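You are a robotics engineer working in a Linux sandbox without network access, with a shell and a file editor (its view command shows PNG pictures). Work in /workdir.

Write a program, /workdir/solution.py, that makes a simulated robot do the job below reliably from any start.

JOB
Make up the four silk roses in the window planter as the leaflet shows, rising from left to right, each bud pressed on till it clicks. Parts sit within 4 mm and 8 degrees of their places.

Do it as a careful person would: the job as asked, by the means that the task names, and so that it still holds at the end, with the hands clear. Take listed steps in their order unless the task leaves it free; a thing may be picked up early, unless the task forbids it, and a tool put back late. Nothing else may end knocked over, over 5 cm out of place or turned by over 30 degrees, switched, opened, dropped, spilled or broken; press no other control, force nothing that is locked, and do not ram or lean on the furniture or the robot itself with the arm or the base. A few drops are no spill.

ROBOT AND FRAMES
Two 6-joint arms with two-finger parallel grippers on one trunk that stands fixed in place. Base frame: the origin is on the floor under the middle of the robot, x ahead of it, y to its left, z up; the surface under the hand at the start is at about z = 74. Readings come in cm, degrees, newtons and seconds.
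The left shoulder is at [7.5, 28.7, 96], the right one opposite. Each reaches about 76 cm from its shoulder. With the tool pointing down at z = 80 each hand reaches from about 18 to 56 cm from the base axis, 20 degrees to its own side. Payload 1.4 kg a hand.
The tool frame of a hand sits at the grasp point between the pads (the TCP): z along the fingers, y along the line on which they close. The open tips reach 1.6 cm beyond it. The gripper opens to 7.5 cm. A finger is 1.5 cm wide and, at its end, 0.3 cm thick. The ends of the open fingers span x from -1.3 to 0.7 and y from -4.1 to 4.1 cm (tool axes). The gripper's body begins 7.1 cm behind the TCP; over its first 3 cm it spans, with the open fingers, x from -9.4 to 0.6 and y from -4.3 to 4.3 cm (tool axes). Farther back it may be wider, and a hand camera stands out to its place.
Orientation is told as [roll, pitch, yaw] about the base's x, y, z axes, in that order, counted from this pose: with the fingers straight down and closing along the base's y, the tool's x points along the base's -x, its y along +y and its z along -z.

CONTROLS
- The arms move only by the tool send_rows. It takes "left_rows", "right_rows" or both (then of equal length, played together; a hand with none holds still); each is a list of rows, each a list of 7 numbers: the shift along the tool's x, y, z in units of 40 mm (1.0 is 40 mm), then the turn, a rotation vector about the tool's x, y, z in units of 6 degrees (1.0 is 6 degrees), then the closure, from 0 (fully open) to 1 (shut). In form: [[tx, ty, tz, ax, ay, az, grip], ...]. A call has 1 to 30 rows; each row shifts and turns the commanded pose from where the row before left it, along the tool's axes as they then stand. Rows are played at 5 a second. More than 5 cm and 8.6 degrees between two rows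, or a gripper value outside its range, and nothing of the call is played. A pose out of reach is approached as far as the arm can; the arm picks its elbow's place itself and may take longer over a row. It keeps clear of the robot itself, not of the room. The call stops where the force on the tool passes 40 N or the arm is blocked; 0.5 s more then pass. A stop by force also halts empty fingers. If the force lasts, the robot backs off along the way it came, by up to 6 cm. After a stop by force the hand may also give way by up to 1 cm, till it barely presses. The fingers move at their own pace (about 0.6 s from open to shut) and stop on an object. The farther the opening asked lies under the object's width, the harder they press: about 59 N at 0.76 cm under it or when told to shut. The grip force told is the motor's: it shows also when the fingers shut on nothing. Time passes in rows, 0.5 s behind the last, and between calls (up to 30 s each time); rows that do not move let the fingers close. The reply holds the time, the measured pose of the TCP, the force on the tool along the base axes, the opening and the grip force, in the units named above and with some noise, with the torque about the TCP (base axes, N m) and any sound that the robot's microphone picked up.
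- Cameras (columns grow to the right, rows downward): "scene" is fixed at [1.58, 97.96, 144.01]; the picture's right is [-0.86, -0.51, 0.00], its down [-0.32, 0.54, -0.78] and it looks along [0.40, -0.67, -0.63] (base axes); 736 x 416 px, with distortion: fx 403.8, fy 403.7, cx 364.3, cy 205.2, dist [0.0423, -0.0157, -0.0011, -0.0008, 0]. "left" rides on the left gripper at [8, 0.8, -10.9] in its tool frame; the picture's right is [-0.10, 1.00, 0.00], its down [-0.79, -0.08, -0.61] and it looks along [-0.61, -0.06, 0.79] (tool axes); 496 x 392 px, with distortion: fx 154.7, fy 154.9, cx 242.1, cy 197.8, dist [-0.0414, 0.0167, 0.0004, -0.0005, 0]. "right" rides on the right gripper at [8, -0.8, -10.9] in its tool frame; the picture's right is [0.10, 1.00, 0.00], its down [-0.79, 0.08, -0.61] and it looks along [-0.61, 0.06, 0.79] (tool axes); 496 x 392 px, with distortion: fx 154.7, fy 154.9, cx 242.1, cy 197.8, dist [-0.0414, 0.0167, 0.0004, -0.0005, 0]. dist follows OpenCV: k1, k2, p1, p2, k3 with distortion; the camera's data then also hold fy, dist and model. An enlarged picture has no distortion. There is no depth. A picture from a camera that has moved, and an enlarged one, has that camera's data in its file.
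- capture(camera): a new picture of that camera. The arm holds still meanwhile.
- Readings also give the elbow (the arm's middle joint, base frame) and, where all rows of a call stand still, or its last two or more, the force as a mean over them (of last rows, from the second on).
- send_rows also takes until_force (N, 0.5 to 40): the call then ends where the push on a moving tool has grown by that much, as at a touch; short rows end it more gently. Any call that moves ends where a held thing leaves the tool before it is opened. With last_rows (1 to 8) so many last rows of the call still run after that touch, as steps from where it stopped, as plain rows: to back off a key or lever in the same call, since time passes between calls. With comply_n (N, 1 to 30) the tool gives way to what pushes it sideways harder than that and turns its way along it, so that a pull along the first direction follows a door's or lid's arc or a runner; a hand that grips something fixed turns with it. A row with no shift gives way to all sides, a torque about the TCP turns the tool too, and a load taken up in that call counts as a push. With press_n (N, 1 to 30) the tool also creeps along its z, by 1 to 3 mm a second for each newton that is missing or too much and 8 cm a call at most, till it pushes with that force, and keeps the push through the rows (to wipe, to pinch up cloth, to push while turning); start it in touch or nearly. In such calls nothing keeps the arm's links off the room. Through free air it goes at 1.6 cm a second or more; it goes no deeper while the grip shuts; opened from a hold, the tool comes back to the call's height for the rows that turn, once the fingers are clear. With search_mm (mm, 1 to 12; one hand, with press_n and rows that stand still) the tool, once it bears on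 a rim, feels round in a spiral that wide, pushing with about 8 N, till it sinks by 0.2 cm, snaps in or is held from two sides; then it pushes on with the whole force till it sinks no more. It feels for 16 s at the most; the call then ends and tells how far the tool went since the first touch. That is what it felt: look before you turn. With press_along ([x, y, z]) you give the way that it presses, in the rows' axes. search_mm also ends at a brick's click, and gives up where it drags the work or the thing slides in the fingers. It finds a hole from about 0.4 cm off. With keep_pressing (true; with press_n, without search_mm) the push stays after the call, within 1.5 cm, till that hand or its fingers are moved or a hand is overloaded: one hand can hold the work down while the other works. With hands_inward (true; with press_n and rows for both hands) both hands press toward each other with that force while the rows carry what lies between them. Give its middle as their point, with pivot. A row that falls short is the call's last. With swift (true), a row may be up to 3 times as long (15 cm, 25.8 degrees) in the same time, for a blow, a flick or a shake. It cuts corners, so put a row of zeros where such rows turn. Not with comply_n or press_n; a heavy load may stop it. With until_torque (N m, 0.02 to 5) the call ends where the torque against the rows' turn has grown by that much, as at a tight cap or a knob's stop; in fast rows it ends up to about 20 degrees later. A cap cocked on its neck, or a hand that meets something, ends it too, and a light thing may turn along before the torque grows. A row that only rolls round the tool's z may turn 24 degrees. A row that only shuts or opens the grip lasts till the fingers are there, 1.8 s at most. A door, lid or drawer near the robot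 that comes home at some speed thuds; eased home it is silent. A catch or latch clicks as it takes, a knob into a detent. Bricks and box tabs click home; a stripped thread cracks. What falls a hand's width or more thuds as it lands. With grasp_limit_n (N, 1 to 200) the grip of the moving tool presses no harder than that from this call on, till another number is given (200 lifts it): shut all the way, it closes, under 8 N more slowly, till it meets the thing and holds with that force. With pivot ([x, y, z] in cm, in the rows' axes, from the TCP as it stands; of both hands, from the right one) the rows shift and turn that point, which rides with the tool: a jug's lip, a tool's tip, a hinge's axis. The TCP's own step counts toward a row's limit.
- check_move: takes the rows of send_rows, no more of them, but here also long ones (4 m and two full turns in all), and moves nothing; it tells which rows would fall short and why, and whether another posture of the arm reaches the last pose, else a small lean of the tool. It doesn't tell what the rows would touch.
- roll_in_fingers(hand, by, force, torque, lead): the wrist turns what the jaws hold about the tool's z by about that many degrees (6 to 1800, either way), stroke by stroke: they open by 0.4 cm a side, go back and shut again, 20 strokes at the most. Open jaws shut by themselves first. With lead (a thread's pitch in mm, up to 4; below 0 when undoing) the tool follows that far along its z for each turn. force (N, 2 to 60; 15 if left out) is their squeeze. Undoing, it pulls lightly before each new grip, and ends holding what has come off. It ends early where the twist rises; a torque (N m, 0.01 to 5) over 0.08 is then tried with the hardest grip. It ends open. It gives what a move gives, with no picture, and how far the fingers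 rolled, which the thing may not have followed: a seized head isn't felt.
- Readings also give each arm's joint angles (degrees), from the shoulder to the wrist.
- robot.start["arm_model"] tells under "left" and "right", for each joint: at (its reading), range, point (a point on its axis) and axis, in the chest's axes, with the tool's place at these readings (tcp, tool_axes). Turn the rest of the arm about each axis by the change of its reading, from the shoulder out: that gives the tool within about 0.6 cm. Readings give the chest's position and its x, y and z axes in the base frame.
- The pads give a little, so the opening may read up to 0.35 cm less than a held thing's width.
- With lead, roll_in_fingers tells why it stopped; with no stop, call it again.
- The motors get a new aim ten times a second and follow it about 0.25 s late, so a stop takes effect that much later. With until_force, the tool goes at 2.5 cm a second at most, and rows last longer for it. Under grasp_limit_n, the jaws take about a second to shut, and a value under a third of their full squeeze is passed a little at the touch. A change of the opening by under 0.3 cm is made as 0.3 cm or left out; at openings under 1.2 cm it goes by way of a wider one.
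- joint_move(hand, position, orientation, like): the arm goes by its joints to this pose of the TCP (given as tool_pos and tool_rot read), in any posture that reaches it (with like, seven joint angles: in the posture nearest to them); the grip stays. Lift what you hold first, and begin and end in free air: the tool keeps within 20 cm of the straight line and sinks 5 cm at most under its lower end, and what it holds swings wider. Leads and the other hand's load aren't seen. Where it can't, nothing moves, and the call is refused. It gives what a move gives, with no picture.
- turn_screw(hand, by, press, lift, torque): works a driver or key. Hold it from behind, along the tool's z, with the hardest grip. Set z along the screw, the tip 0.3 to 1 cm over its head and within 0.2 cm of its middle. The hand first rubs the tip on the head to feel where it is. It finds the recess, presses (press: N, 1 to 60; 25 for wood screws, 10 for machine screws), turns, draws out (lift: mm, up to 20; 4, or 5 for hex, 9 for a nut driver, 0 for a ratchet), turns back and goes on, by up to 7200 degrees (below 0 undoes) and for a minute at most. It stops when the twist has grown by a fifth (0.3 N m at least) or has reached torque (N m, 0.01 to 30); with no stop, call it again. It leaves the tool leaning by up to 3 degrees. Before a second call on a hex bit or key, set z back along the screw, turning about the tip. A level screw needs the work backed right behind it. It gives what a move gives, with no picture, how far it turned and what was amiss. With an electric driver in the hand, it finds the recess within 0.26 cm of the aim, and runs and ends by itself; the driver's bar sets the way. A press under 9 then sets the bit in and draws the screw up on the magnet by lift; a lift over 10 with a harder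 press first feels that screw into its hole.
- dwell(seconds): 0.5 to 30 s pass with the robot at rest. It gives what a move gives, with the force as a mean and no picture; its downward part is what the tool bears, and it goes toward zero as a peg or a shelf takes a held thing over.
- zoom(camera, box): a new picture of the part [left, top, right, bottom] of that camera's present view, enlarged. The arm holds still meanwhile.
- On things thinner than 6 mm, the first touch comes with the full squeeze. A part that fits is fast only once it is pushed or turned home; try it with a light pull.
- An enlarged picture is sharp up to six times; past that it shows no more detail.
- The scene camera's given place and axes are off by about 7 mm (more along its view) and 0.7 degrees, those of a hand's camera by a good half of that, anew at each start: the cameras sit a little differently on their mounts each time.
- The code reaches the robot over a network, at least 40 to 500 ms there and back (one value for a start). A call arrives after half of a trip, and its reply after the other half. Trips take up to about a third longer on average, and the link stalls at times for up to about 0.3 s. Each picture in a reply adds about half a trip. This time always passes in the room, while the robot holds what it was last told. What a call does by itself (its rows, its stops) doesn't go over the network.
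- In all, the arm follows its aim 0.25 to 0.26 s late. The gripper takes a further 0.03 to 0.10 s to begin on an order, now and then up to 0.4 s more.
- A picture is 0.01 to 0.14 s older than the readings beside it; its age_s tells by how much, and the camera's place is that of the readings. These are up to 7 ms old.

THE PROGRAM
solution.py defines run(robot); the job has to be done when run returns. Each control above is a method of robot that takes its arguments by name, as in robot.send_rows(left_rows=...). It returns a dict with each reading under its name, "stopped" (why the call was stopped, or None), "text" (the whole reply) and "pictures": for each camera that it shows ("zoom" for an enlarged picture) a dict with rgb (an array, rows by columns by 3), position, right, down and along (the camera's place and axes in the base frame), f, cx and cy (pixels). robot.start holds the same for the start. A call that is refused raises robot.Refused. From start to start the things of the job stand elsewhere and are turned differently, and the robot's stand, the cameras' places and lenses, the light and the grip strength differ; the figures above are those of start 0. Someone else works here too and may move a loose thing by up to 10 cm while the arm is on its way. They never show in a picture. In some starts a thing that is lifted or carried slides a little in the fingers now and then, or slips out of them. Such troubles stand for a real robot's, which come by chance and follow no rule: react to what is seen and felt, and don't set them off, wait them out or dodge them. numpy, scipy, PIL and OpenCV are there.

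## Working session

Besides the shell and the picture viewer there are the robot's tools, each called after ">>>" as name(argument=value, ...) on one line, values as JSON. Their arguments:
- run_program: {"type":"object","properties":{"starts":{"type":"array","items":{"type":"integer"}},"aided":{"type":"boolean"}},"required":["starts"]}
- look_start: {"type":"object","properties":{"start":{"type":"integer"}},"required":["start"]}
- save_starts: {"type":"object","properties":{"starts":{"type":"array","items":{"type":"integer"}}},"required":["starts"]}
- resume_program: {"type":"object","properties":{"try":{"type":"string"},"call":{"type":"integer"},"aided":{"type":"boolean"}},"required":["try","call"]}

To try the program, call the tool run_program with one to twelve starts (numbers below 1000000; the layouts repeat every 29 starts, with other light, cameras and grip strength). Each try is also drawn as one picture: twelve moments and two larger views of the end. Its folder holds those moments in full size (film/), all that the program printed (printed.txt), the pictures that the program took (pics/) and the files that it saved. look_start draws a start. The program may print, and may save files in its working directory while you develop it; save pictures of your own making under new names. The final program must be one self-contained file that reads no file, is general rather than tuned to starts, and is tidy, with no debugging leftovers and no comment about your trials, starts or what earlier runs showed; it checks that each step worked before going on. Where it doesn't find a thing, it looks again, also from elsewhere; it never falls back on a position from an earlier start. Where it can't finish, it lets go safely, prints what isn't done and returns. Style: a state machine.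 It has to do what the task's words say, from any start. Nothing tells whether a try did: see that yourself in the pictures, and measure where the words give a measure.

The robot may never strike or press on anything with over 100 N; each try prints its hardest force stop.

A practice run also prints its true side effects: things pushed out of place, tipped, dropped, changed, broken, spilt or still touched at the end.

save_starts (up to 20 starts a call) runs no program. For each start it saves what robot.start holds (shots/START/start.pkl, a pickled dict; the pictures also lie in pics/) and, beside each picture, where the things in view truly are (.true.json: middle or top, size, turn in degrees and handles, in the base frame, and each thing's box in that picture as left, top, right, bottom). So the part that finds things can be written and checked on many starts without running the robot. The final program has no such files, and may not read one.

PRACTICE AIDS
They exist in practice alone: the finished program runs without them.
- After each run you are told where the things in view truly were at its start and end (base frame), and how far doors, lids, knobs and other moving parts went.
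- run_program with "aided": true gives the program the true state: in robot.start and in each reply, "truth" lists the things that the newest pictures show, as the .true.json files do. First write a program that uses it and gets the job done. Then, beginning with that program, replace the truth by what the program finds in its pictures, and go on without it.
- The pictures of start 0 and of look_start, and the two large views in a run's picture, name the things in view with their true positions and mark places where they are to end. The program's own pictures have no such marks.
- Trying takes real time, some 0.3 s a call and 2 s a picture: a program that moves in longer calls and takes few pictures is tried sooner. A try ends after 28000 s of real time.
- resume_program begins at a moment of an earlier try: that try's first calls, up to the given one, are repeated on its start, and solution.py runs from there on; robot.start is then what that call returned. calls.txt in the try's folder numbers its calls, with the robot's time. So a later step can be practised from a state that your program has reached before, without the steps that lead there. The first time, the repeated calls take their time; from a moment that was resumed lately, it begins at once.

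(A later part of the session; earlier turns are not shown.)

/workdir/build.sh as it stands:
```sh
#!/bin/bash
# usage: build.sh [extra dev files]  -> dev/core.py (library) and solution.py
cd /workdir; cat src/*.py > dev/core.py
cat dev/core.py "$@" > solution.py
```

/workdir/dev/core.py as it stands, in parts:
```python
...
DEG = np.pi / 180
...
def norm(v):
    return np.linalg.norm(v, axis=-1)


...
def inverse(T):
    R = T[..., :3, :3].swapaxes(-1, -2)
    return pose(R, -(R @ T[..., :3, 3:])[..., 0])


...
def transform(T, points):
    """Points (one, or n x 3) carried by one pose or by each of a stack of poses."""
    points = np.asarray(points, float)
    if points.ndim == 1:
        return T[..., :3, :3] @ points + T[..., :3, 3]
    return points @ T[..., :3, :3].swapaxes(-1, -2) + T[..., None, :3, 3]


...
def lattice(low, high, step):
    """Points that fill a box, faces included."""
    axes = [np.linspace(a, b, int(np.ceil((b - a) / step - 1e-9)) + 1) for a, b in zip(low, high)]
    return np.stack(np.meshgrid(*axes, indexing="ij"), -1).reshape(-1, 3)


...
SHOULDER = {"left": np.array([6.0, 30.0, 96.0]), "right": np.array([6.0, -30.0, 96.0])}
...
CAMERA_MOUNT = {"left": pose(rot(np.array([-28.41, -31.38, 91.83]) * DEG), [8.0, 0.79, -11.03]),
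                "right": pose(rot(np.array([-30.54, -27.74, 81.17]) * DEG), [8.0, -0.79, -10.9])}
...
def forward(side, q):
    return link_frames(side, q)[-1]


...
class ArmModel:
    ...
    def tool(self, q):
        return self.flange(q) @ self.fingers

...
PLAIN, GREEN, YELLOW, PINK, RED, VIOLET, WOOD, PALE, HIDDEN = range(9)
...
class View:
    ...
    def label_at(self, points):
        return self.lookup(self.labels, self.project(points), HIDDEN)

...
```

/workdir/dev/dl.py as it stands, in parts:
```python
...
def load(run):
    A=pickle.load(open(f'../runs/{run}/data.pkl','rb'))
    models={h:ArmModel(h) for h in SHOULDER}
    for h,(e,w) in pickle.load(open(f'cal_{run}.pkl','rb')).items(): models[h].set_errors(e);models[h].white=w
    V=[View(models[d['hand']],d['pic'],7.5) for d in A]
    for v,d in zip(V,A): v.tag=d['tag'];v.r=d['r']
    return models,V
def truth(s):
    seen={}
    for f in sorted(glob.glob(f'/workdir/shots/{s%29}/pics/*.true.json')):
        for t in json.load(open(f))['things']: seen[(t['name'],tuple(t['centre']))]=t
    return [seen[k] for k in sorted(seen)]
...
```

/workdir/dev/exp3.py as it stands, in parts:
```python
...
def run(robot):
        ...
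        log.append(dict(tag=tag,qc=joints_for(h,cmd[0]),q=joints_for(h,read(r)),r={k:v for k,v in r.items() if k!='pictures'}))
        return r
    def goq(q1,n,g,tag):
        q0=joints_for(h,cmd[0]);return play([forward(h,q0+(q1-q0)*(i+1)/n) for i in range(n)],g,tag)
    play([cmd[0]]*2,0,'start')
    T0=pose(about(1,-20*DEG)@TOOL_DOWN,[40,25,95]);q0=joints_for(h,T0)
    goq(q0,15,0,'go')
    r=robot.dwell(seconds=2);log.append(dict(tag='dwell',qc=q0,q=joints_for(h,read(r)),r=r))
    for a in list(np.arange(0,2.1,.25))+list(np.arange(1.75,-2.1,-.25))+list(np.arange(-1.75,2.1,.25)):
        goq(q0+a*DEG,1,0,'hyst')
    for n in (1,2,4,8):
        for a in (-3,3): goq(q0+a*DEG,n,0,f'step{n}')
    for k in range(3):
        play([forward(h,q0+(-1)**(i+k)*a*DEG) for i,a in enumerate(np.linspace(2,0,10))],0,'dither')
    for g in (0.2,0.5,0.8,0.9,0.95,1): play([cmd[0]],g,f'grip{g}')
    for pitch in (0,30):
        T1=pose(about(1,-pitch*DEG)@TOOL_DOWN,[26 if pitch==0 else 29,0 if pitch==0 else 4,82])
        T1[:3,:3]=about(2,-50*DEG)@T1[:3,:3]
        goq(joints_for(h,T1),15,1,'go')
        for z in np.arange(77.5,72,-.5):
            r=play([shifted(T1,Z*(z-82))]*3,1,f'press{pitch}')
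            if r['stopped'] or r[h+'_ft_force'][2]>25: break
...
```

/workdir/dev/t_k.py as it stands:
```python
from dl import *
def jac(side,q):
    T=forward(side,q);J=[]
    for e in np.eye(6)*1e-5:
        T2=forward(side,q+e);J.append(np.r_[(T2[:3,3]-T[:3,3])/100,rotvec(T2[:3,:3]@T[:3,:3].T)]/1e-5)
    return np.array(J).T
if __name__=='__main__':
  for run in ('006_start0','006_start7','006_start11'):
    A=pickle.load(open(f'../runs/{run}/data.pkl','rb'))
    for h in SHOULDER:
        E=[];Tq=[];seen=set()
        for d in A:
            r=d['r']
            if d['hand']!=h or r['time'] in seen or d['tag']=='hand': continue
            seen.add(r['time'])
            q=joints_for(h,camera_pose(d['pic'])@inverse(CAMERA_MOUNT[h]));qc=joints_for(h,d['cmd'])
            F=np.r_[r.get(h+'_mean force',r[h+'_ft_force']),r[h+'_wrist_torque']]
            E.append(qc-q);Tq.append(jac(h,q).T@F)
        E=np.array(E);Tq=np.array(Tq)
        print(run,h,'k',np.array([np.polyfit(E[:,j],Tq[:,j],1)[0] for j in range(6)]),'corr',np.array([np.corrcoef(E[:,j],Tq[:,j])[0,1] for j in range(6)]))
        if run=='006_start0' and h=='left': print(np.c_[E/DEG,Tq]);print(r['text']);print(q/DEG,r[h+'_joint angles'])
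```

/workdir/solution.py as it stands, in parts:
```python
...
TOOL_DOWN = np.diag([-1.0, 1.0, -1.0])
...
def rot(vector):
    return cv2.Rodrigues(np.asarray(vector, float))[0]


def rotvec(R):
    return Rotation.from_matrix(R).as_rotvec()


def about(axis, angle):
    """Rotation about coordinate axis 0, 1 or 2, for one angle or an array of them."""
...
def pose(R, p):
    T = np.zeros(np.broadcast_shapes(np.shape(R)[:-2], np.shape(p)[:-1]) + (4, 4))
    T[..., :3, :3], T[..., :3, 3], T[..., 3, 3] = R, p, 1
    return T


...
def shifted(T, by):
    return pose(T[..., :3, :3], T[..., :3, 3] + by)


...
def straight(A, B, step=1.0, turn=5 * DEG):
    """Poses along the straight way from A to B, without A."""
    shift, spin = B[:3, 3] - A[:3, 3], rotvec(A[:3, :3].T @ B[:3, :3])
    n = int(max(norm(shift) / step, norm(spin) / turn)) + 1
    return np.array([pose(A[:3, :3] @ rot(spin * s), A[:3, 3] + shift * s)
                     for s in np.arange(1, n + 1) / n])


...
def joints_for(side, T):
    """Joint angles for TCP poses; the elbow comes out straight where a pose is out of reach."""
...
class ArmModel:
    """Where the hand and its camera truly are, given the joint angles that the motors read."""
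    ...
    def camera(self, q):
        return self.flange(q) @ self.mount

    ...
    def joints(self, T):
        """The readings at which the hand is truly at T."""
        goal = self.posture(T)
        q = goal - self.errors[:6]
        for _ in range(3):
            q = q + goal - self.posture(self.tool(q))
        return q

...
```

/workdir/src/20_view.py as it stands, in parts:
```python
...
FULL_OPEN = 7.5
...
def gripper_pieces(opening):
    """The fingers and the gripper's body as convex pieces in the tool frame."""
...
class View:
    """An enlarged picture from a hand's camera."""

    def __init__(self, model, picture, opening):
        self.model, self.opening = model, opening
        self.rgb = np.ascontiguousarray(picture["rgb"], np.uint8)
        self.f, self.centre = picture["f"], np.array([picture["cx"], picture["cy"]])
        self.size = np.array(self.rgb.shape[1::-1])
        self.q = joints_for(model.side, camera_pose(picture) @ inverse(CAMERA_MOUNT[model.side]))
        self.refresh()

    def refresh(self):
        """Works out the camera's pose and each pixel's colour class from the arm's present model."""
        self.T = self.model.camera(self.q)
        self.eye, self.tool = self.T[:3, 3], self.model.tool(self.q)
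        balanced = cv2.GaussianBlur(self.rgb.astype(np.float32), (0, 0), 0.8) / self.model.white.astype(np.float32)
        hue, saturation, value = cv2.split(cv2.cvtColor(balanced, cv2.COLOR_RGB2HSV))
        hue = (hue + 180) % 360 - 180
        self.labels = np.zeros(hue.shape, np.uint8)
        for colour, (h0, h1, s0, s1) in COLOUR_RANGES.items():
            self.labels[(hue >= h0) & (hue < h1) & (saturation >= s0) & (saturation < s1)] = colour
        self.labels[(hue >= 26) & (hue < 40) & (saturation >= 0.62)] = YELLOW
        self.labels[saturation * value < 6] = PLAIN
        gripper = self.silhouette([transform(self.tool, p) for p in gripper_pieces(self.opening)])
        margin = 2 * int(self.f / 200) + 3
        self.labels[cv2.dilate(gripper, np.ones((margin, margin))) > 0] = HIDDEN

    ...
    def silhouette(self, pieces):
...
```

```bash
cd /workdir && sed -i 's/for a in (-3,3)/for a in (-1.3,1.3)/; s/np.linspace(2,0,10)/np.linspace(1.2,0,10)/; s/np.arange(-1.75,2.1,.25)/np.arange(-1.75,1.3,.25)/' dev/exp3.py && ./build.sh dev/exp3.py
```

```text
(no output)
```

>>> run_program(starts=[0])

```text
start 0: the program ran to its end; ended at 106 s after 84 calls; force stops 0; side effects: none; picture: runs/008_start0/film.png
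truly, at the start (base frame, cm): window planter middle [47.2, 25.2, 76.5], turned -91.0 degrees; short rose stem middle [50.6, 57.8, 81.4], turned -93.0 degrees; leaf sprig middle [36.5, 61.0, 77.2], turned -90.0 degrees; rose calyx middle [24.8, 14.8, 74.8], turned -109.0 degrees; yellow petal ring middle [47.3, -15.2, 75.2], turned -15.0 degrees; middle rose stem middle [51.0, 66.8, 82.4], turned -93.0 degrees; leaf sprig middle [29.6, 52.5, 75.0], turned 43.0 degrees; rose calyx middle [29.1, 44.3, 74.8], turned -94.0 degrees; pink petal ring middle [41.2, 1.7, 75.2], turned 161.0 degrees; tall rose stem middle [50.4, 53.3, 83.4], turned -93.0 degrees; leaf sprig middle [59.3, 57.5, 76.0], turned -145.0 degrees; rose calyx middle [57.4, 8.0, 74.8], turned 92.0 degrees; red petal ring middle [65.4, 0.5, 75.2], turned 109.0 degrees; tallest rose stem middle [50.8, 62.3, 84.4], turned -93.0 degrees; leaf sprig middle [38.1, 70.9, 76.0], turned -128.0 degrees; rose calyx middle [22.7, -9.7, 74.8], turned -5.0 degrees
truly, at the end (base frame, cm): window planter middle [47.2, 25.2, 76.5], turned -91.0 degrees; short rose stem middle [50.6, 57.8, 81.4], turned -93.0 degrees; leaf sprig middle [36.5, 61.0, 77.2], turned -90.0 degrees; rose calyx middle [24.8, 14.8, 74.8], turned -109.0 degrees; yellow petal ring middle [47.3, -15.2, 75.2], turned -15.0 degrees; middle rose stem middle [51.0, 66.8, 82.4], turned -93.0 degrees; leaf sprig middle [29.6, 52.5, 75.0], turned 43.0 degrees; rose calyx middle [29.1, 44.3, 74.8], turned -94.0 degrees; pink petal ring middle [41.2, 1.7, 75.2], turned 161.0 degrees; tall rose stem middle [50.4, 53.3, 83.4], turned -93.0 degrees; leaf sprig middle [59.3, 57.5, 76.0], turned -145.0 degrees; rose calyx middle [57.4, 8.0, 74.8],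 turned 92.0 degrees; red petal ring middle [65.4, 0.5, 75.2], turned 109.0 degrees; tallest rose stem middle [50.8, 62.3, 84.4], turned -93.0 degrees; leaf sprig middle [38.1, 70.9, 76.0], turned -128.0 degrees; rose calyx middle [22.7, -9.7, 74.8], turned -5.0 degrees
```

```bash
cd /workdir/dev && cat > t1.py <<'E'
from t_k import *
L=pickle.load(open('../runs/008_start0/log.pkl','rb'))
q0=L[1]['qc'];t=0
f=lambda a:' '.join(f'{x:5.2f}' for x in a)
for d in L:
    r=d['r'];dt=r['time']-t;t=r['time']
    if d['tag']=='hyst': print(f"{(d['qc']-q0)[0]/DEG:5.2f} |",f((d['q']-q0)/DEG))
    elif d['tag'].startswith('grip'): print(d['tag'],r['left_gripper_width'],r['left_finger_force'],round(dt,1))
    else:
        F=np.r_[r.get('left_mean force',r['left_ft_force']),r['left_wrist_torque']]
        print(d['tag'],round(dt,1),f((d['qc']-d['q'])/DEG),*(('|',f(jac('left',d['q']).T@F),'|',f(F[:3]),r['left_tool_pos']) if 'press' in d['tag'] else ()))
E
python t1.py
```

```text
start 1.0 -0.01  0.01 -0.02  0.00 -0.00 -0.01
go 3.7  0.37 -0.42  0.41 -0.30  0.01  0.18
dwell 2.7  0.36 -0.40  0.34 -0.25  0.01  0.16
 0.00 | -0.34  0.40 -0.34  0.25 -0.04 -0.25
 0.25 |  0.18  0.46 -0.13  0.22  0.41  0.05
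 0.50 |  0.31  0.36  0.55  0.16  0.32  0.14
 0.75 |  0.54  0.40  0.68  0.45  0.53  0.24
 1.00 |  0.88  0.54  0.88  0.60  0.77  0.73
 1.25 |  1.06  0.89  1.01  1.01  0.84  0.87
 1.50 |  1.35  1.05  1.05  1.07  1.24  1.43
 1.75 |  1.67  1.33  1.31  1.60  1.51  1.50
 2.00 |  1.72  1.66  1.60  1.90  1.53  1.52
 1.75 |  1.51  1.65  1.63  1.87  1.52  1.51
 1.50 |  1.58  1.67  1.64  1.54  1.58  1.50
 1.25 |  1.47  1.65  1.60  1.41  1.45  1.49
 1.00 |  1.25  1.33  1.35  0.88  1.32  1.51
 0.75 |  0.94  1.32  1.14  0.84  1.01  0.94
 0.50 |  0.76  1.16  0.88  0.87  0.84  0.87
 0.25 |  0.55  0.80  0.62  0.53  0.53  0.33
 0.00 |  0.23  0.75  0.32  0.49  0.50  0.14
-0.25 | -0.19  0.36  0.10  0.05 -0.09  0.08
-0.50 | -0.23 -0.01 -0.28 -0.38 -0.21 -0.27
-0.75 | -0.62 -0.19 -0.38 -0.45 -0.60 -0.34
-1.00 | -0.61 -0.43 -0.55 -0.65 -0.60 -0.57
-1.25 | -1.03 -0.73 -0.99 -0.96 -1.04 -1.17
-1.50 | -1.10 -0.87 -1.19 -1.12 -1.01 -1.10
-1.75 | -1.51 -1.25 -1.31 -1.38 -1.39 -1.61
-2.00 | -1.69 -1.38 -1.46 -1.70 -1.43 -1.64
-1.75 | -1.65 -1.59 -1.48 -1.67 -1.49 -1.68
-1.50 | -1.47 -1.63 -1.40 -1.72 -1.36 -1.60
-1.25 | -1.34 -1.56 -1.32 -1.68 -1.31 -1.59
-1.00 | -1.13 -1.52 -1.28 -1.28 -1.17 -1.07
-0.75 | -0.99 -1.29 -0.97 -1.02 -1.13 -1.10
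-0.50 | -0.76 -0.93 -0.65 -0.69 -1.01 -1.04
-0.25 | -0.31 -0.82 -0.53 -0.61 -0.41 -0.45
 0.00 | -0.29 -0.54 -0.19 -0.31 -0.46 -0.49
 0.25 | -0.03 -0.36  0.11 -0.03 -0.15 -0.01
 0.50 |  0.35 -0.25  0.42 -0.01  0.34  0.04
 0.75 |  0.45  0.25  0.65  0.44  0.48  0.46
 1.00 |  0.92  0.45  0.78  0.57  0.89  0.59
 1.25 |  1.11  0.70  1.24  0.86  0.97  1.02
step1 0.9 -0.02 -0.59 -0.69 -0.36 -0.23  0.13
step1 0.8  0.29  0.54  0.31  0.47  0.23  0.18
step2 1.2 -0.18 -0.58 -0.64 -0.19 -0.43 -0.22
step2 1.1  0.37  0.73 -0.01  0.68  0.39  0.34
step4 1.5 -0.28 -0.60 -0.53 -0.47 -0.46 -0.21
step4 1.5  0.12  0.60 -0.00  0.40  0.30  0.22
step8 2.3 -0.08 -0.60 -0.35 -0.11 -0.03 -0.15
step8 2.4  0.11  0.55  0.13  0.33  0.27  0.11
dither 2.7  0.03 -0.00 -0.31 -0.02  0.20  0.14
dither 2.6 -0.01 -0.08 -0.20  0.09 -0.10 -0.19
dither 2.7 -0.05 -0.22  0.01  0.01 -0.01  0.06
grip0.2 6.0 0.0 1.1
grip0.5 3.79 0.0 1.1
grip0.8 1.5 0.1 1.1
grip0.9 0.79 0.1 1.1
grip0.95 0.4 0.0 1.2
grip1 0.0 45.3 1.4
go 3.1 -11.28  7.74 -2.87  0.07  0.84  0.60
press0 1.3 -11.41  7.57 -2.66  0.32  0.86  0.47 |  0.02 -0.28 -0.26 -0.06 -0.04 -0.02 |  0.27 -0.26  0.70 [32.12, 4.28, 81.18]
press0 1.3 -11.37  7.60 -2.58  0.21  0.87  0.50 |  0.05 -0.42 -0.14  0.15 -0.02 -0.02 | -0.15  0.22  1.49 [32.15, 4.22, 80.74]
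press0 1.3 -11.33  7.82 -2.79  0.30  0.88  0.55 | -0.10 -0.29  0.03  0.24  0.04 -0.06 | -0.69  0.12  1.29 [32.14, 4.19, 80.31]
press0 1.2 -11.38  7.54 -2.60  0.29  0.86  0.49 | -0.03 -0.30 -0.00  0.19 -0.04 -0.03 | -0.48  0.26  1.22 [32.23, 4.15, 79.72]
press0 1.3 -11.39  7.69 -2.71  0.36  0.87  0.49 | -0.15 -0.29  0.03  0.20  0.04 -0.04 | -0.79  0.10  1.20 [32.27, 4.12, 79.28]
press0 1.3 -11.32  7.74 -2.78  0.38  0.87  0.46 | -0.04 -0.35 -0.14  0.07  0.03 -0.02 | -0.21  0.01  1.09 [32.26, 4.07, 78.8]
press0 1.3 -11.38  7.63 -2.62  0.22  0.86  0.50 | -0.01 -0.52 -0.22  0.10 -0.03  0.00 | -0.13  0.09  1.65 [32.33, 4.05, 78.31]
press0 1.3 -11.38  7.71 -2.63  0.15  0.86  0.50 | -0.09 -0.30 -0.14  0.05  0.01 -0.03 | -0.22 -0.19  0.94 [32.36, 4.02, 77.87]
press0 1.3 -11.38  7.71 -2.64  0.28  0.88  0.49 | -0.12 -0.44 -0.07  0.18  0.03  0.01 | -0.53  0.15  1.59 [32.43, 3.96, 77.37]
press0 1.3 -11.31  7.86 -2.85  0.33  0.87  0.46 | -0.04 -0.94 -0.24  0.27  0.01  0.00 | -0.67  0.52  3.15 [32.39, 3.94, 76.91]
press0 1.2 -11.31  8.56 -2.83 -0.40  0.87  0.46 |  0.15 -1.64 -0.57  0.38 -0.08 -0.04 | -0.45  0.77  5.30 [32.39, 3.94, 76.89]
up 1.7 -11.27  6.46 -3.30  0.68  0.81  0.41
go 3.7 -11.14  6.72 -1.33 -1.38  0.57  0.62
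press30 1.3 -11.09  7.77 -1.76 -0.90  0.62  0.58 | -0.02 -0.39 -0.24 -0.03  0.01 -0.03 | -0.30  0.04  1.46 [34.15, 8.64, 81.06]
press30 1.3 -11.11  7.67 -1.83 -0.93  0.61  0.56 | -0.22 -0.57 -0.31 -0.04  0.09 -0.04 | -0.77 -0.26  2.13 [34.13, 8.67, 80.48]
press30 1.3 -11.11  7.83 -1.84 -1.08  0.61  0.56 | -0.40 -0.50 -0.37 -0.10  0.18 -0.04 | -0.74 -0.85  1.71 [34.16, 8.65, 80.06]
press30 1.2 -11.12  7.90 -1.95 -0.94  0.56  0.63 | -0.12 -0.72 -0.53 -0.19  0.07 -0.03 | -0.28 -0.25  2.25 [34.19, 8.61, 79.59]
press30 1.3 -11.20  7.91 -2.05 -0.95  0.52  0.57 | -0.17 -0.44 -0.48 -0.18  0.05 -0.02 |  0.09 -0.73  1.25 [34.2, 8.65, 79.07]
press30 1.3 -11.19  7.79 -2.06 -0.83  0.52  0.58 | -0.22 -0.65 -0.53 -0.19  0.07 -0.01 | -0.25 -0.64  2.02 [34.25, 8.61, 78.54]
press30 1.3 -11.19  7.91 -2.12 -0.78  0.52  0.58 | -0.15 -0.53 -0.44 -0.15  0.06 -0.04 | -0.14 -0.54  1.68 [34.3, 8.57, 78.11]
press30 1.3 -11.15  7.76 -2.09 -0.76  0.55  0.61 | -0.03 -0.39 -0.12  0.02 -0.00  0.01 | -0.43  0.22  1.64 [34.32, 8.53, 77.56]
press30 1.3 -11.20  7.66 -2.03 -0.71  0.52  0.57 |  0.10 -0.57 -0.35 -0.13 -0.05  0.00 |  0.03  0.31  1.82 [34.4, 8.5, 77.05]
press30 1.2 -11.24  8.63 -2.24 -0.98  0.49  0.54 | -0.07 -1.78 -0.25  0.04  0.04 -0.01 | -2.72  1.82  7.32 [34.51, 8.44, 77.01]
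press30 1.3 -11.22  8.22 -2.23  0.33  0.64  0.65 |  0.00 -1.41 -0.26 -0.03  0.01 -0.06 | -1.90  1.27  5.63 [34.87, 8.2, 76.53]
up 1.7 -11.27  6.96 -2.28 -0.67  0.55  0.59
```

```bash
cd /workdir/dev && python -c "
import pickle
L=pickle.load(open('../runs/008_start0/log.pkl','rb'))
for i,d in enumerate(L):
    r=d['r']
    ex=[l for l in r['text'].split('\n') if not l.startswith(('time','left_','right_','chest','left joints'))]
    if ex or r['stopped']: print(i,d['tag'],r['stopped'],ex,[k for k in r if not k.startswith(('left','right'))])
"; sed -n 57,61p ../runs/008_start0/calls.txt | cut -c1-300
```

```text
58 go None ['left hand out of reach, approached as far as the arm can: row 12 (row 12: the arm would meet the other arm; short by 1.2 cm and 2.0 degrees)'] ['stopped', 'text', 'time', 'chest position', 'chest axes']
57 66.4 s send_rows
58 67.8 s send_rows
59 70.9 s send_rows
60 72.2 s send_rows
61 73.5 s send_rows
```

```bash
cd /workdir
cd dev && cat > t_cov.py <<'E'
from dl import *
m,V=load('006_start7')
S=[v for v in V if v.tag=='s']
P=lattice([16,-48,75],[72,88,75],4)
for side in SHOULDER:
  n=sum((v.label_at(P)!=HIDDEN)&(norm(P-v.eye)<62) for v in S if v.model.side==side)
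  for row in n.reshape(15,-1)[::-1,::-1]: print(''.join(f'{k:x}' for k in row))
  print()
for v in S[::2]: print(v.model.side,v.tool[:3,3].round(),v.eye.round())
E
python t_cov.py
```

```text
01233342334323633333322333332100000
22334345544334744333334333332110000
23344555755556685533445443332111000
23345568756766877544445544332111000
23466797778977878676544554411111100
2255558779a987986966756665432211100
23456657898aa9a86777766663333321100
233566578bab9ab99898855544332231100
233565577baaa9a87789764444322220000
135545677abb99aa8888654444322100000
033443577aaa99a98876544444210000000
012334446a8888887755454331000000000
01122354478676776544543300000000000
12222244555676664333331110000000000
11222222333322333222221110000000000

00000000000001222334223333244444443
00000000000002222445422347677666755
00000000000022234444424377788899766
0000000000012234445545599899ab99766
000000000001222455546689a98bbab9866
00000000001122255456679a9caaaaaa867
000000000011222345567879aa99ab99a77
000000000000223544457898b9aa99a9997
000000000000124444445689cbba9a89886
000000000000222333345778889999b9787
00000000000001222335566688898a98866
00000000000001122225566787698866766
00000000000000122234466777755666674
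00000000000000122223345653445445333
00000000000000011223343453433333321

left [ 38.  51. 101.] [ 25.  53. 108.]
left [ 33.  66. 100.] [ 23.  70. 108.]
left [ 22.  56. 101.] [ 16.  49. 112.]
left [ 26.  46. 100.] [ 25.  42. 114.]
left [ 39.  44. 100.] [ 34.  31. 102.]
left [48.  5. 99.] [ 39.   8. 109.]
left [39.  7. 98.] [ 28.  -1. 103.]
left [ 30.  21. 104.] [ 19.  18. 112.]
left [ 38.  11. 104.] [ 38.   9. 118.]
left [ 34.  27. 100.] [ 32.  39. 106.]
left [35. 18. 89.] [24. 21. 98.]
left [33. 46. 89.] [24. 51. 98.]
right [ 24. -41. 102.] [ 23. -41. 115.]
right [ 36. -44. 102.] [ 27. -40. 110.]
right [ 27. -48. 100.] [ 17. -54. 106.]
right [ 34. -31. 103.] [ 24. -37. 109.]
right [ 38.  -8. 103.] [ 38. -21. 107.]
right [ 45.   1. 104.] [ 50. -10. 108.]
right [ 47. -12. 101.] [ 44. -14. 114.]
right [ 23. -21. 100.] [ 23. -25. 113.]
right [ 30.  -6. 102.] [ 19.  -1. 105.]
right [ 42.   0. 101.] [ 29.   4. 103.]
right [ 38.  -0. 100.] [ 30.   3. 110.]
right [ 50. -13.  83.] [ 39. -18.  91.]
right [ 40. -30.  86.] [ 31. -35.  94.]
```

```bash
cd /workdir/dev && cat > t_cov2.py <<'E'
from dl import *
m,V=load('006_start7')
S=[v for v in V if v.tag=='s']
P=lattice([16,-44,75],[70,84,75],3)
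n=sum(((v.label_at(P)!=HIDDEN)&(norm(P-v.eye)<55))*1. for v in S)
v0,v1=S[0],S[1];rng=np.random.default_rng(0)
Q=np.round(rng.uniform([-40,-25,55,20,-40,-90],[80,40,130,80,40,90],(6000,6))/5)*5
T=forward('left',Q*DEG);ok=(T[:,2,3]>99)&(T[:,2,3]<104)&(T[:,0,3]<46)&(T[:,0,3]>20)&((T@CAMERA_MOUNT['left'])[:,2,3]>102)&(transform(T,[-9.4,0,-5])[:,2]>100)
Q=Q[ok];C=forward('left',Q*DEG)@CAMERA_MOUNT['left']
vis=[]
for c in C:
    p=transform(v0.T@inverse(c),P);vis.append(((v0.label_at(p)!=HIDDEN)|(v1.label_at(p)!=HIDDEN))&(norm(P-c[:3,3])<50))
vis=np.array(vis)
for k in range(3):
    g=(vis*np.exp(-n/1.5)).sum(1);i=g.argmax();print(Q[i],g[i],forward('left',Q[i]*DEG)[:3,3],C[i,:3,3]);n+=vis[i];print(np.bincount(n.astype(int))[:6])
E
python t_cov2.py
```

```text
[ 45.  20.  80.  50. -15. -40.] 28.768588295672707 [36.98 63.2  99.82] [ 34.68  50.67 104.72]
[14 20 45 80 84 89]
[ 35.  30.  60.  80.   5. -35.] 19.617267857586537 [ 41.27  49.86 100.85] [ 35.71  42.34 110.8 ]
[ 9 17 41 67 85 81]
[ 50.  35.  65.  40.  10. -35.] 18.07490118717392 [45.19 68.34 99.08] [ 38.47  57.28 103.43]
[ 2 17 38 59 79 95]
```

```bash
cd /workdir && cat > src/60_arm.py <<'E'
# ---------------------------------------------------------------------------------------------
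# Moving an arm
# ---------------------------------------------------------------------------------------------

class Trouble(Exception):
    """A step has not worked."""


DEAD_BAND = np.array([0.16, 0.55, 0.28, 0.28, 0.25, 0.22]) * DEG      # how far friction holds each joint back
STIFFNESS = np.array([80.0, 80.0, 80.0, 10.0, 10.0, 10.0])            # N m per radian
PICTURE = np.array([496, 392])
WIDE_BOXES = ([0, 10, 248, 206], [248, 10, 496, 206])


class Arm:
    """One arm, moved by the true poses of its hand. It leads its aim by what friction holds back."""

    def __init__(self, robot, side):
        self.robot, self.side, self.model = robot, side, ArmModel(side)
        self.other = None
        self.read(robot.start)
        self.aim = self.q.copy()         # the joint angles of the commanded pose
        self.heading = np.zeros(6)       # the way that each joint last went
        self.trim = np.zeros(6)          # what is left of each joint's lag beyond its dead band
        self.closure = 1 - self.opening / FULL_OPEN

    def read(self, reply):
        R = Rotation.from_euler("xyz", reply[f"{self.side}_tool_rot"], degrees=True).as_matrix() @ TOOL_DOWN
        self.q = joints_for(self.side, pose(R, reply[f"{self.side}_tool_pos"]))
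        self.force = np.array(reply.get(f"{self.side}_mean force", reply[f"{self.side}_ft_force"]))
        self.opening = reply[f"{self.side}_gripper_width"]
        self.heard = reply["text"].lower()

    @property
    def tool(self):
        return self.model.tool(self.q)

    def play(self, aims, **options):
        for first in range(0, len(aims), 30):
            poses = forward(self.side, np.array([self.aim, *aims[first:first + 30]]))
            steps = inverse(poses[:-1]) @ poses[1:]
            rows = np.c_[steps[:, :3, 3] / 4, rotvec(steps[:, :3, :3]) / (6 * DEG),
                         np.full(len(steps), np.clip(self.closure, 0, 1))]
            reply = self.robot.send_rows(**{f"{self.side}_rows": rows.tolist()}, **options)
            self.aim = aims[first + len(rows) - 1]
            self.read(reply)
            self.other.read(reply)
            if reply["stopped"] or "out of reach" in self.heard:
                self.aim, self.heading, self.trim = self.q.copy(), np.zeros(6), np.zeros(6)
                raise Trouble(f"the {self.side} arm was stopped: {reply['stopped'] or 'out of reach'}")

    def follow(self, path, pace, learn=True):
        """Goes through joint readings at about pace (cm a row), and with learn takes up the lag that is left."""
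        path = np.array([self.q, *path])
        poses = forward(self.side, path)
        steps = inverse(poses[:-1]) @ poses[1:]
        turns = np.maximum(norm(rotvec(steps[:, :3, :3])), abs(np.diff(path, axis=0)).max(1))
        way = np.r_[0, np.cumsum(np.maximum(norm(steps[:, :3, 3]), turns / (1.8 * DEG)) + 1e-9)]
        s = np.linspace(0, 1, int(way[-1] / pace) + 3)
        s = s - 0.3 * np.sin(2 * np.pi * s) / (2 * np.pi)
        rows = np.array([np.interp(s * way[-1], way, joint) for joint in path.T]).T
        aims = []
        for row, step in zip(rows[1:], np.diff(rows, axis=0)):
            self.heading = np.where(abs(step) > 0.02 * DEG, np.sign(step), self.heading)
            aims.append(row + self.trim + self.heading * DEAD_BAND)
        self.play(aims)
        if learn:
            self.take_up(path[-1] - self.q)

    def take_up(self, lag):
        self.trim = np.clip(self.trim + lag, -1.2 * DEG, 1.2 * DEG)

    def line(self, T, pace=1.0, learn=True):
        self.follow(self.model.joints(straight(self.tool, T)), pace, learn)

    def zoom(self, box):
        picture = self.robot.zoom(camera=self.side, box=[int(round(b)) for b in box])["pictures"]["zoom"]
        return View(self.model, picture, self.opening, (self.other.model, self.other.q, self.other.opening))


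E
python - <<'E'
import re
p='/workdir/src/20_view.py';s=open(p).read()
s=s.replace('''    """An enlarged picture from a hand's camera."""

    def __init__(self, model, picture, opening):
        self.model, self.opening = model, opening
''','''    """An enlarged picture from a hand's camera; other_hand is the other arm's model, joints and opening."""

    def __init__(self, model, picture, opening, other_hand):
        self.model, self.opening, self.other_hand = model, opening, other_hand
''')
s=s.replace('''        gripper = self.silhouette([transform(self.tool, p) for p in gripper_pieces(self.opening)])
''','''        model, q, opening = self.other_hand
        hands = ((self.tool, self.opening), (model.tool(q), opening))
        gripper = self.silhouette([transform(T, piece) for T, width in hands for piece in gripper_pieces(width)])
''')
open(p,'w').write(s)
E
cat > dev/rec.py <<'E'


import pickle as _pk, traceback as _tb, time as _time
class Rec:
    """records calls and replies"""
    def __init__(s,robot): s.robot=robot;s.start=robot.start;s.Refused=robot.Refused;s.n=0;s.f=open('rec.pkl','wb');s.t=robot.start.get('time',0);_pk.dump(('start',{},robot.start),s.f)
    def __getattr__(s,name):
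        def call(**kw):
            r=getattr(s.robot,name)(**kw);s.n+=1;s.t=r.get('time',s.t);_pk.dump((name,kw,r),s.f);s.f.flush();return r
        return call
E
cat > dev/exp4.py <<'E'
SURVEY={'left':[(40,15,80,65,20,35),(55,25,70,65,15,80),(60,10,85,75,0,0),(35,30,60,80,5,-35),(45,20,80,50,-15,-40),(70,-10,120,65,35,-70),(20,-20,130,20,-20,-65),(-15,25,90,30,40,-75),(-45,20,80,70,-35,-85),(-30,-5,95,80,-20,-40),(-55,15,90,75,-40,85),(0,-20,120,55,25,80),(-20,5,120,35,0,-20),(30,5,120,40,10,55)],
 'right':[(-70, -15, 125, 80, -40, 80),(-25,10,85,70,0,0), (-45, -15, 115, 60, -25, -80),(-15, 0, 95, 75, -30, -25), (30, -15, 125, 20, -25, -80), (30, 30, 60, 65, -40, -90),(40, 35, 65, 75, 35, -70),(60, -20, 125, 75, 25, -60), (55, 5, 95, 70, 40, 85), (45, 5, 110, 15, 30, 75),(35, 30, 65, 75, -5, 75),(20,40,85,35,0,0),(0,15,115,35,-10,-30)]}
PARK={'left':(60,-20,110,60,0,0),'right':(-40,-20,110,60,0,0)}
def run(robot):
    robot=Rec(robot);log=[]
    L,R=Arm(robot,'left'),Arm(robot,'right');L.other=R;R.other=L
    def go(a,q): a.follow(np.linspace(a.q,q,20)[1:],3.0)
    go(R,np.array(PARK['right'])*DEG)
    for a in (L,R):
        for q in SURVEY[a.side]:
            go(a,np.array(q)*DEG);log.append(('s',a.side,np.array(q)*DEG-a.q,a.trim))
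            for b in WIDE_BOXES: a.zoom(b)
        go(a,np.array(PARK[a.side])*DEG)
        for az,r,ph,yaw,st in ((10,34,15,0,.5),(-20,46,35,10,.5),(15,40,25,-20,.3)):
            T=pose(about(2,(az+yaw)*DEG)@about(1,-ph*DEG)@TOOL_DOWN,SHOULDER[a.side]+about(2,az*DEG)@[r,0,3])
            go(a,a.model.joints(shifted(T,3*Z)))
            for k in range(6):
                G=shifted(T,(3-st*(k+1))*Z);a.line(G,.4);log.append(('d',a.side,k,st,(a.tool-G)[:3,3]@about(2,az*DEG),a.model.joints(G)-a.q))
        go(a,np.array(PARK[a.side])*DEG)
    _pk.dump(log,open('log.pkl','wb'))
E
./build.sh dev/rec.py dev/exp4.py; cat dev/fake.py; cd dev; cat > t2.py <<'E'
import sys;sys.path.insert(0,'..')
from solution import *
import pickle
class F:
    Refused=Exception
    def __init__(s):
        s.start=pickle.load(open('../shots/0/start.pkl','rb'));s.T={h:pose(Rotation.from_euler('xyz',s.start[h+'_tool_rot'],degrees=True).as_matrix()@TOOL_DOWN,s.start[h+'_tool_pos']) for h in SHOULDER};s.n=0;s.mx=np.zeros(2);s.low=[]
    def send_rows(s,**kw):
        r=dict(s.start)
        for h in SHOULDER:
            for row in kw.get(h+'_rows',[]):
                row=np.array(row);s.mx=np.maximum(s.mx,[norm(row[:3])*4,norm(row[3:6])*6]);s.T[h]=s.T[h]@pose(rot(row[3:6]*6*DEG),row[:3]*4);s.n+=1
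                P=transform(s.T[h],np.concatenate(gripper_pieces(7.5)));P=P[(P[:,0]>39)&(P[:,1]>17)]
                if len(P): s.low.append(P[:,2].min())
            r[h+'_tool_pos']=s.T[h][:3,3];r[h+'_tool_rot']=Rotation.from_matrix(s.T[h][:3,:3]@TOOL_DOWN).as_euler('xyz',degrees=True)
        return r
Arm.zoom=lambda *a:0
f=F();print(list(f.start));run(f);print(f.n,f.mx,min(f.low))
E
python t2.py
```

```text
import sys;sys.path.insert(0,'..')
from solution import *
class F:
    fake=1
    start=pickle.load(open('../shots/0/start.pkl','rb'))
    def send_rows(s,**k): return dict(s.start)
    def zoom(s,**k): return {'pictures':{'zoom':0}}
run(F())
['stopped', 'text', 'time', 'left_tool_pos', 'left_tool_rot', 'left_ft_force', 'left_wrist_torque', 'left_gripper_width', 'left_finger_force', 'left_joint angles', 'left_elbow', 'right_tool_pos', 'right_tool_rot', 'right_ft_force', 'right_wrist_torque', 'right_gripper_width', 'right_finger_force', 'right_joint angles', 'right_elbow', 'chest position', 'chest axes', 'pictures', 'arm_model']
719 [3.54851314 6.70880053] 90.33794523634288
```

```bash
cd /workdir && sed -i 's/(30,5,120,40,10,55)/(30,0,125,45,10,55)/' dev/exp4.py && ./build.sh dev/rec.py dev/exp4.py && cd dev && python t2.py | tail -1 && python -c "
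from dl import *
print(forward('left',np.array((30,0,125,45,10,55))*DEG)[:3,3])
P=np.array([t['centre'] for s in range(29) for t in truth(s) if 'stem' in t['name']]);print(P.min(0),P.max(0))"
```

```text
720 [3.54851314 6.70880053] 91.92372897956479
[29.28 44.21 88.79]
[40.8 27.4 81.4] [62.9 68.7 84.4]
```

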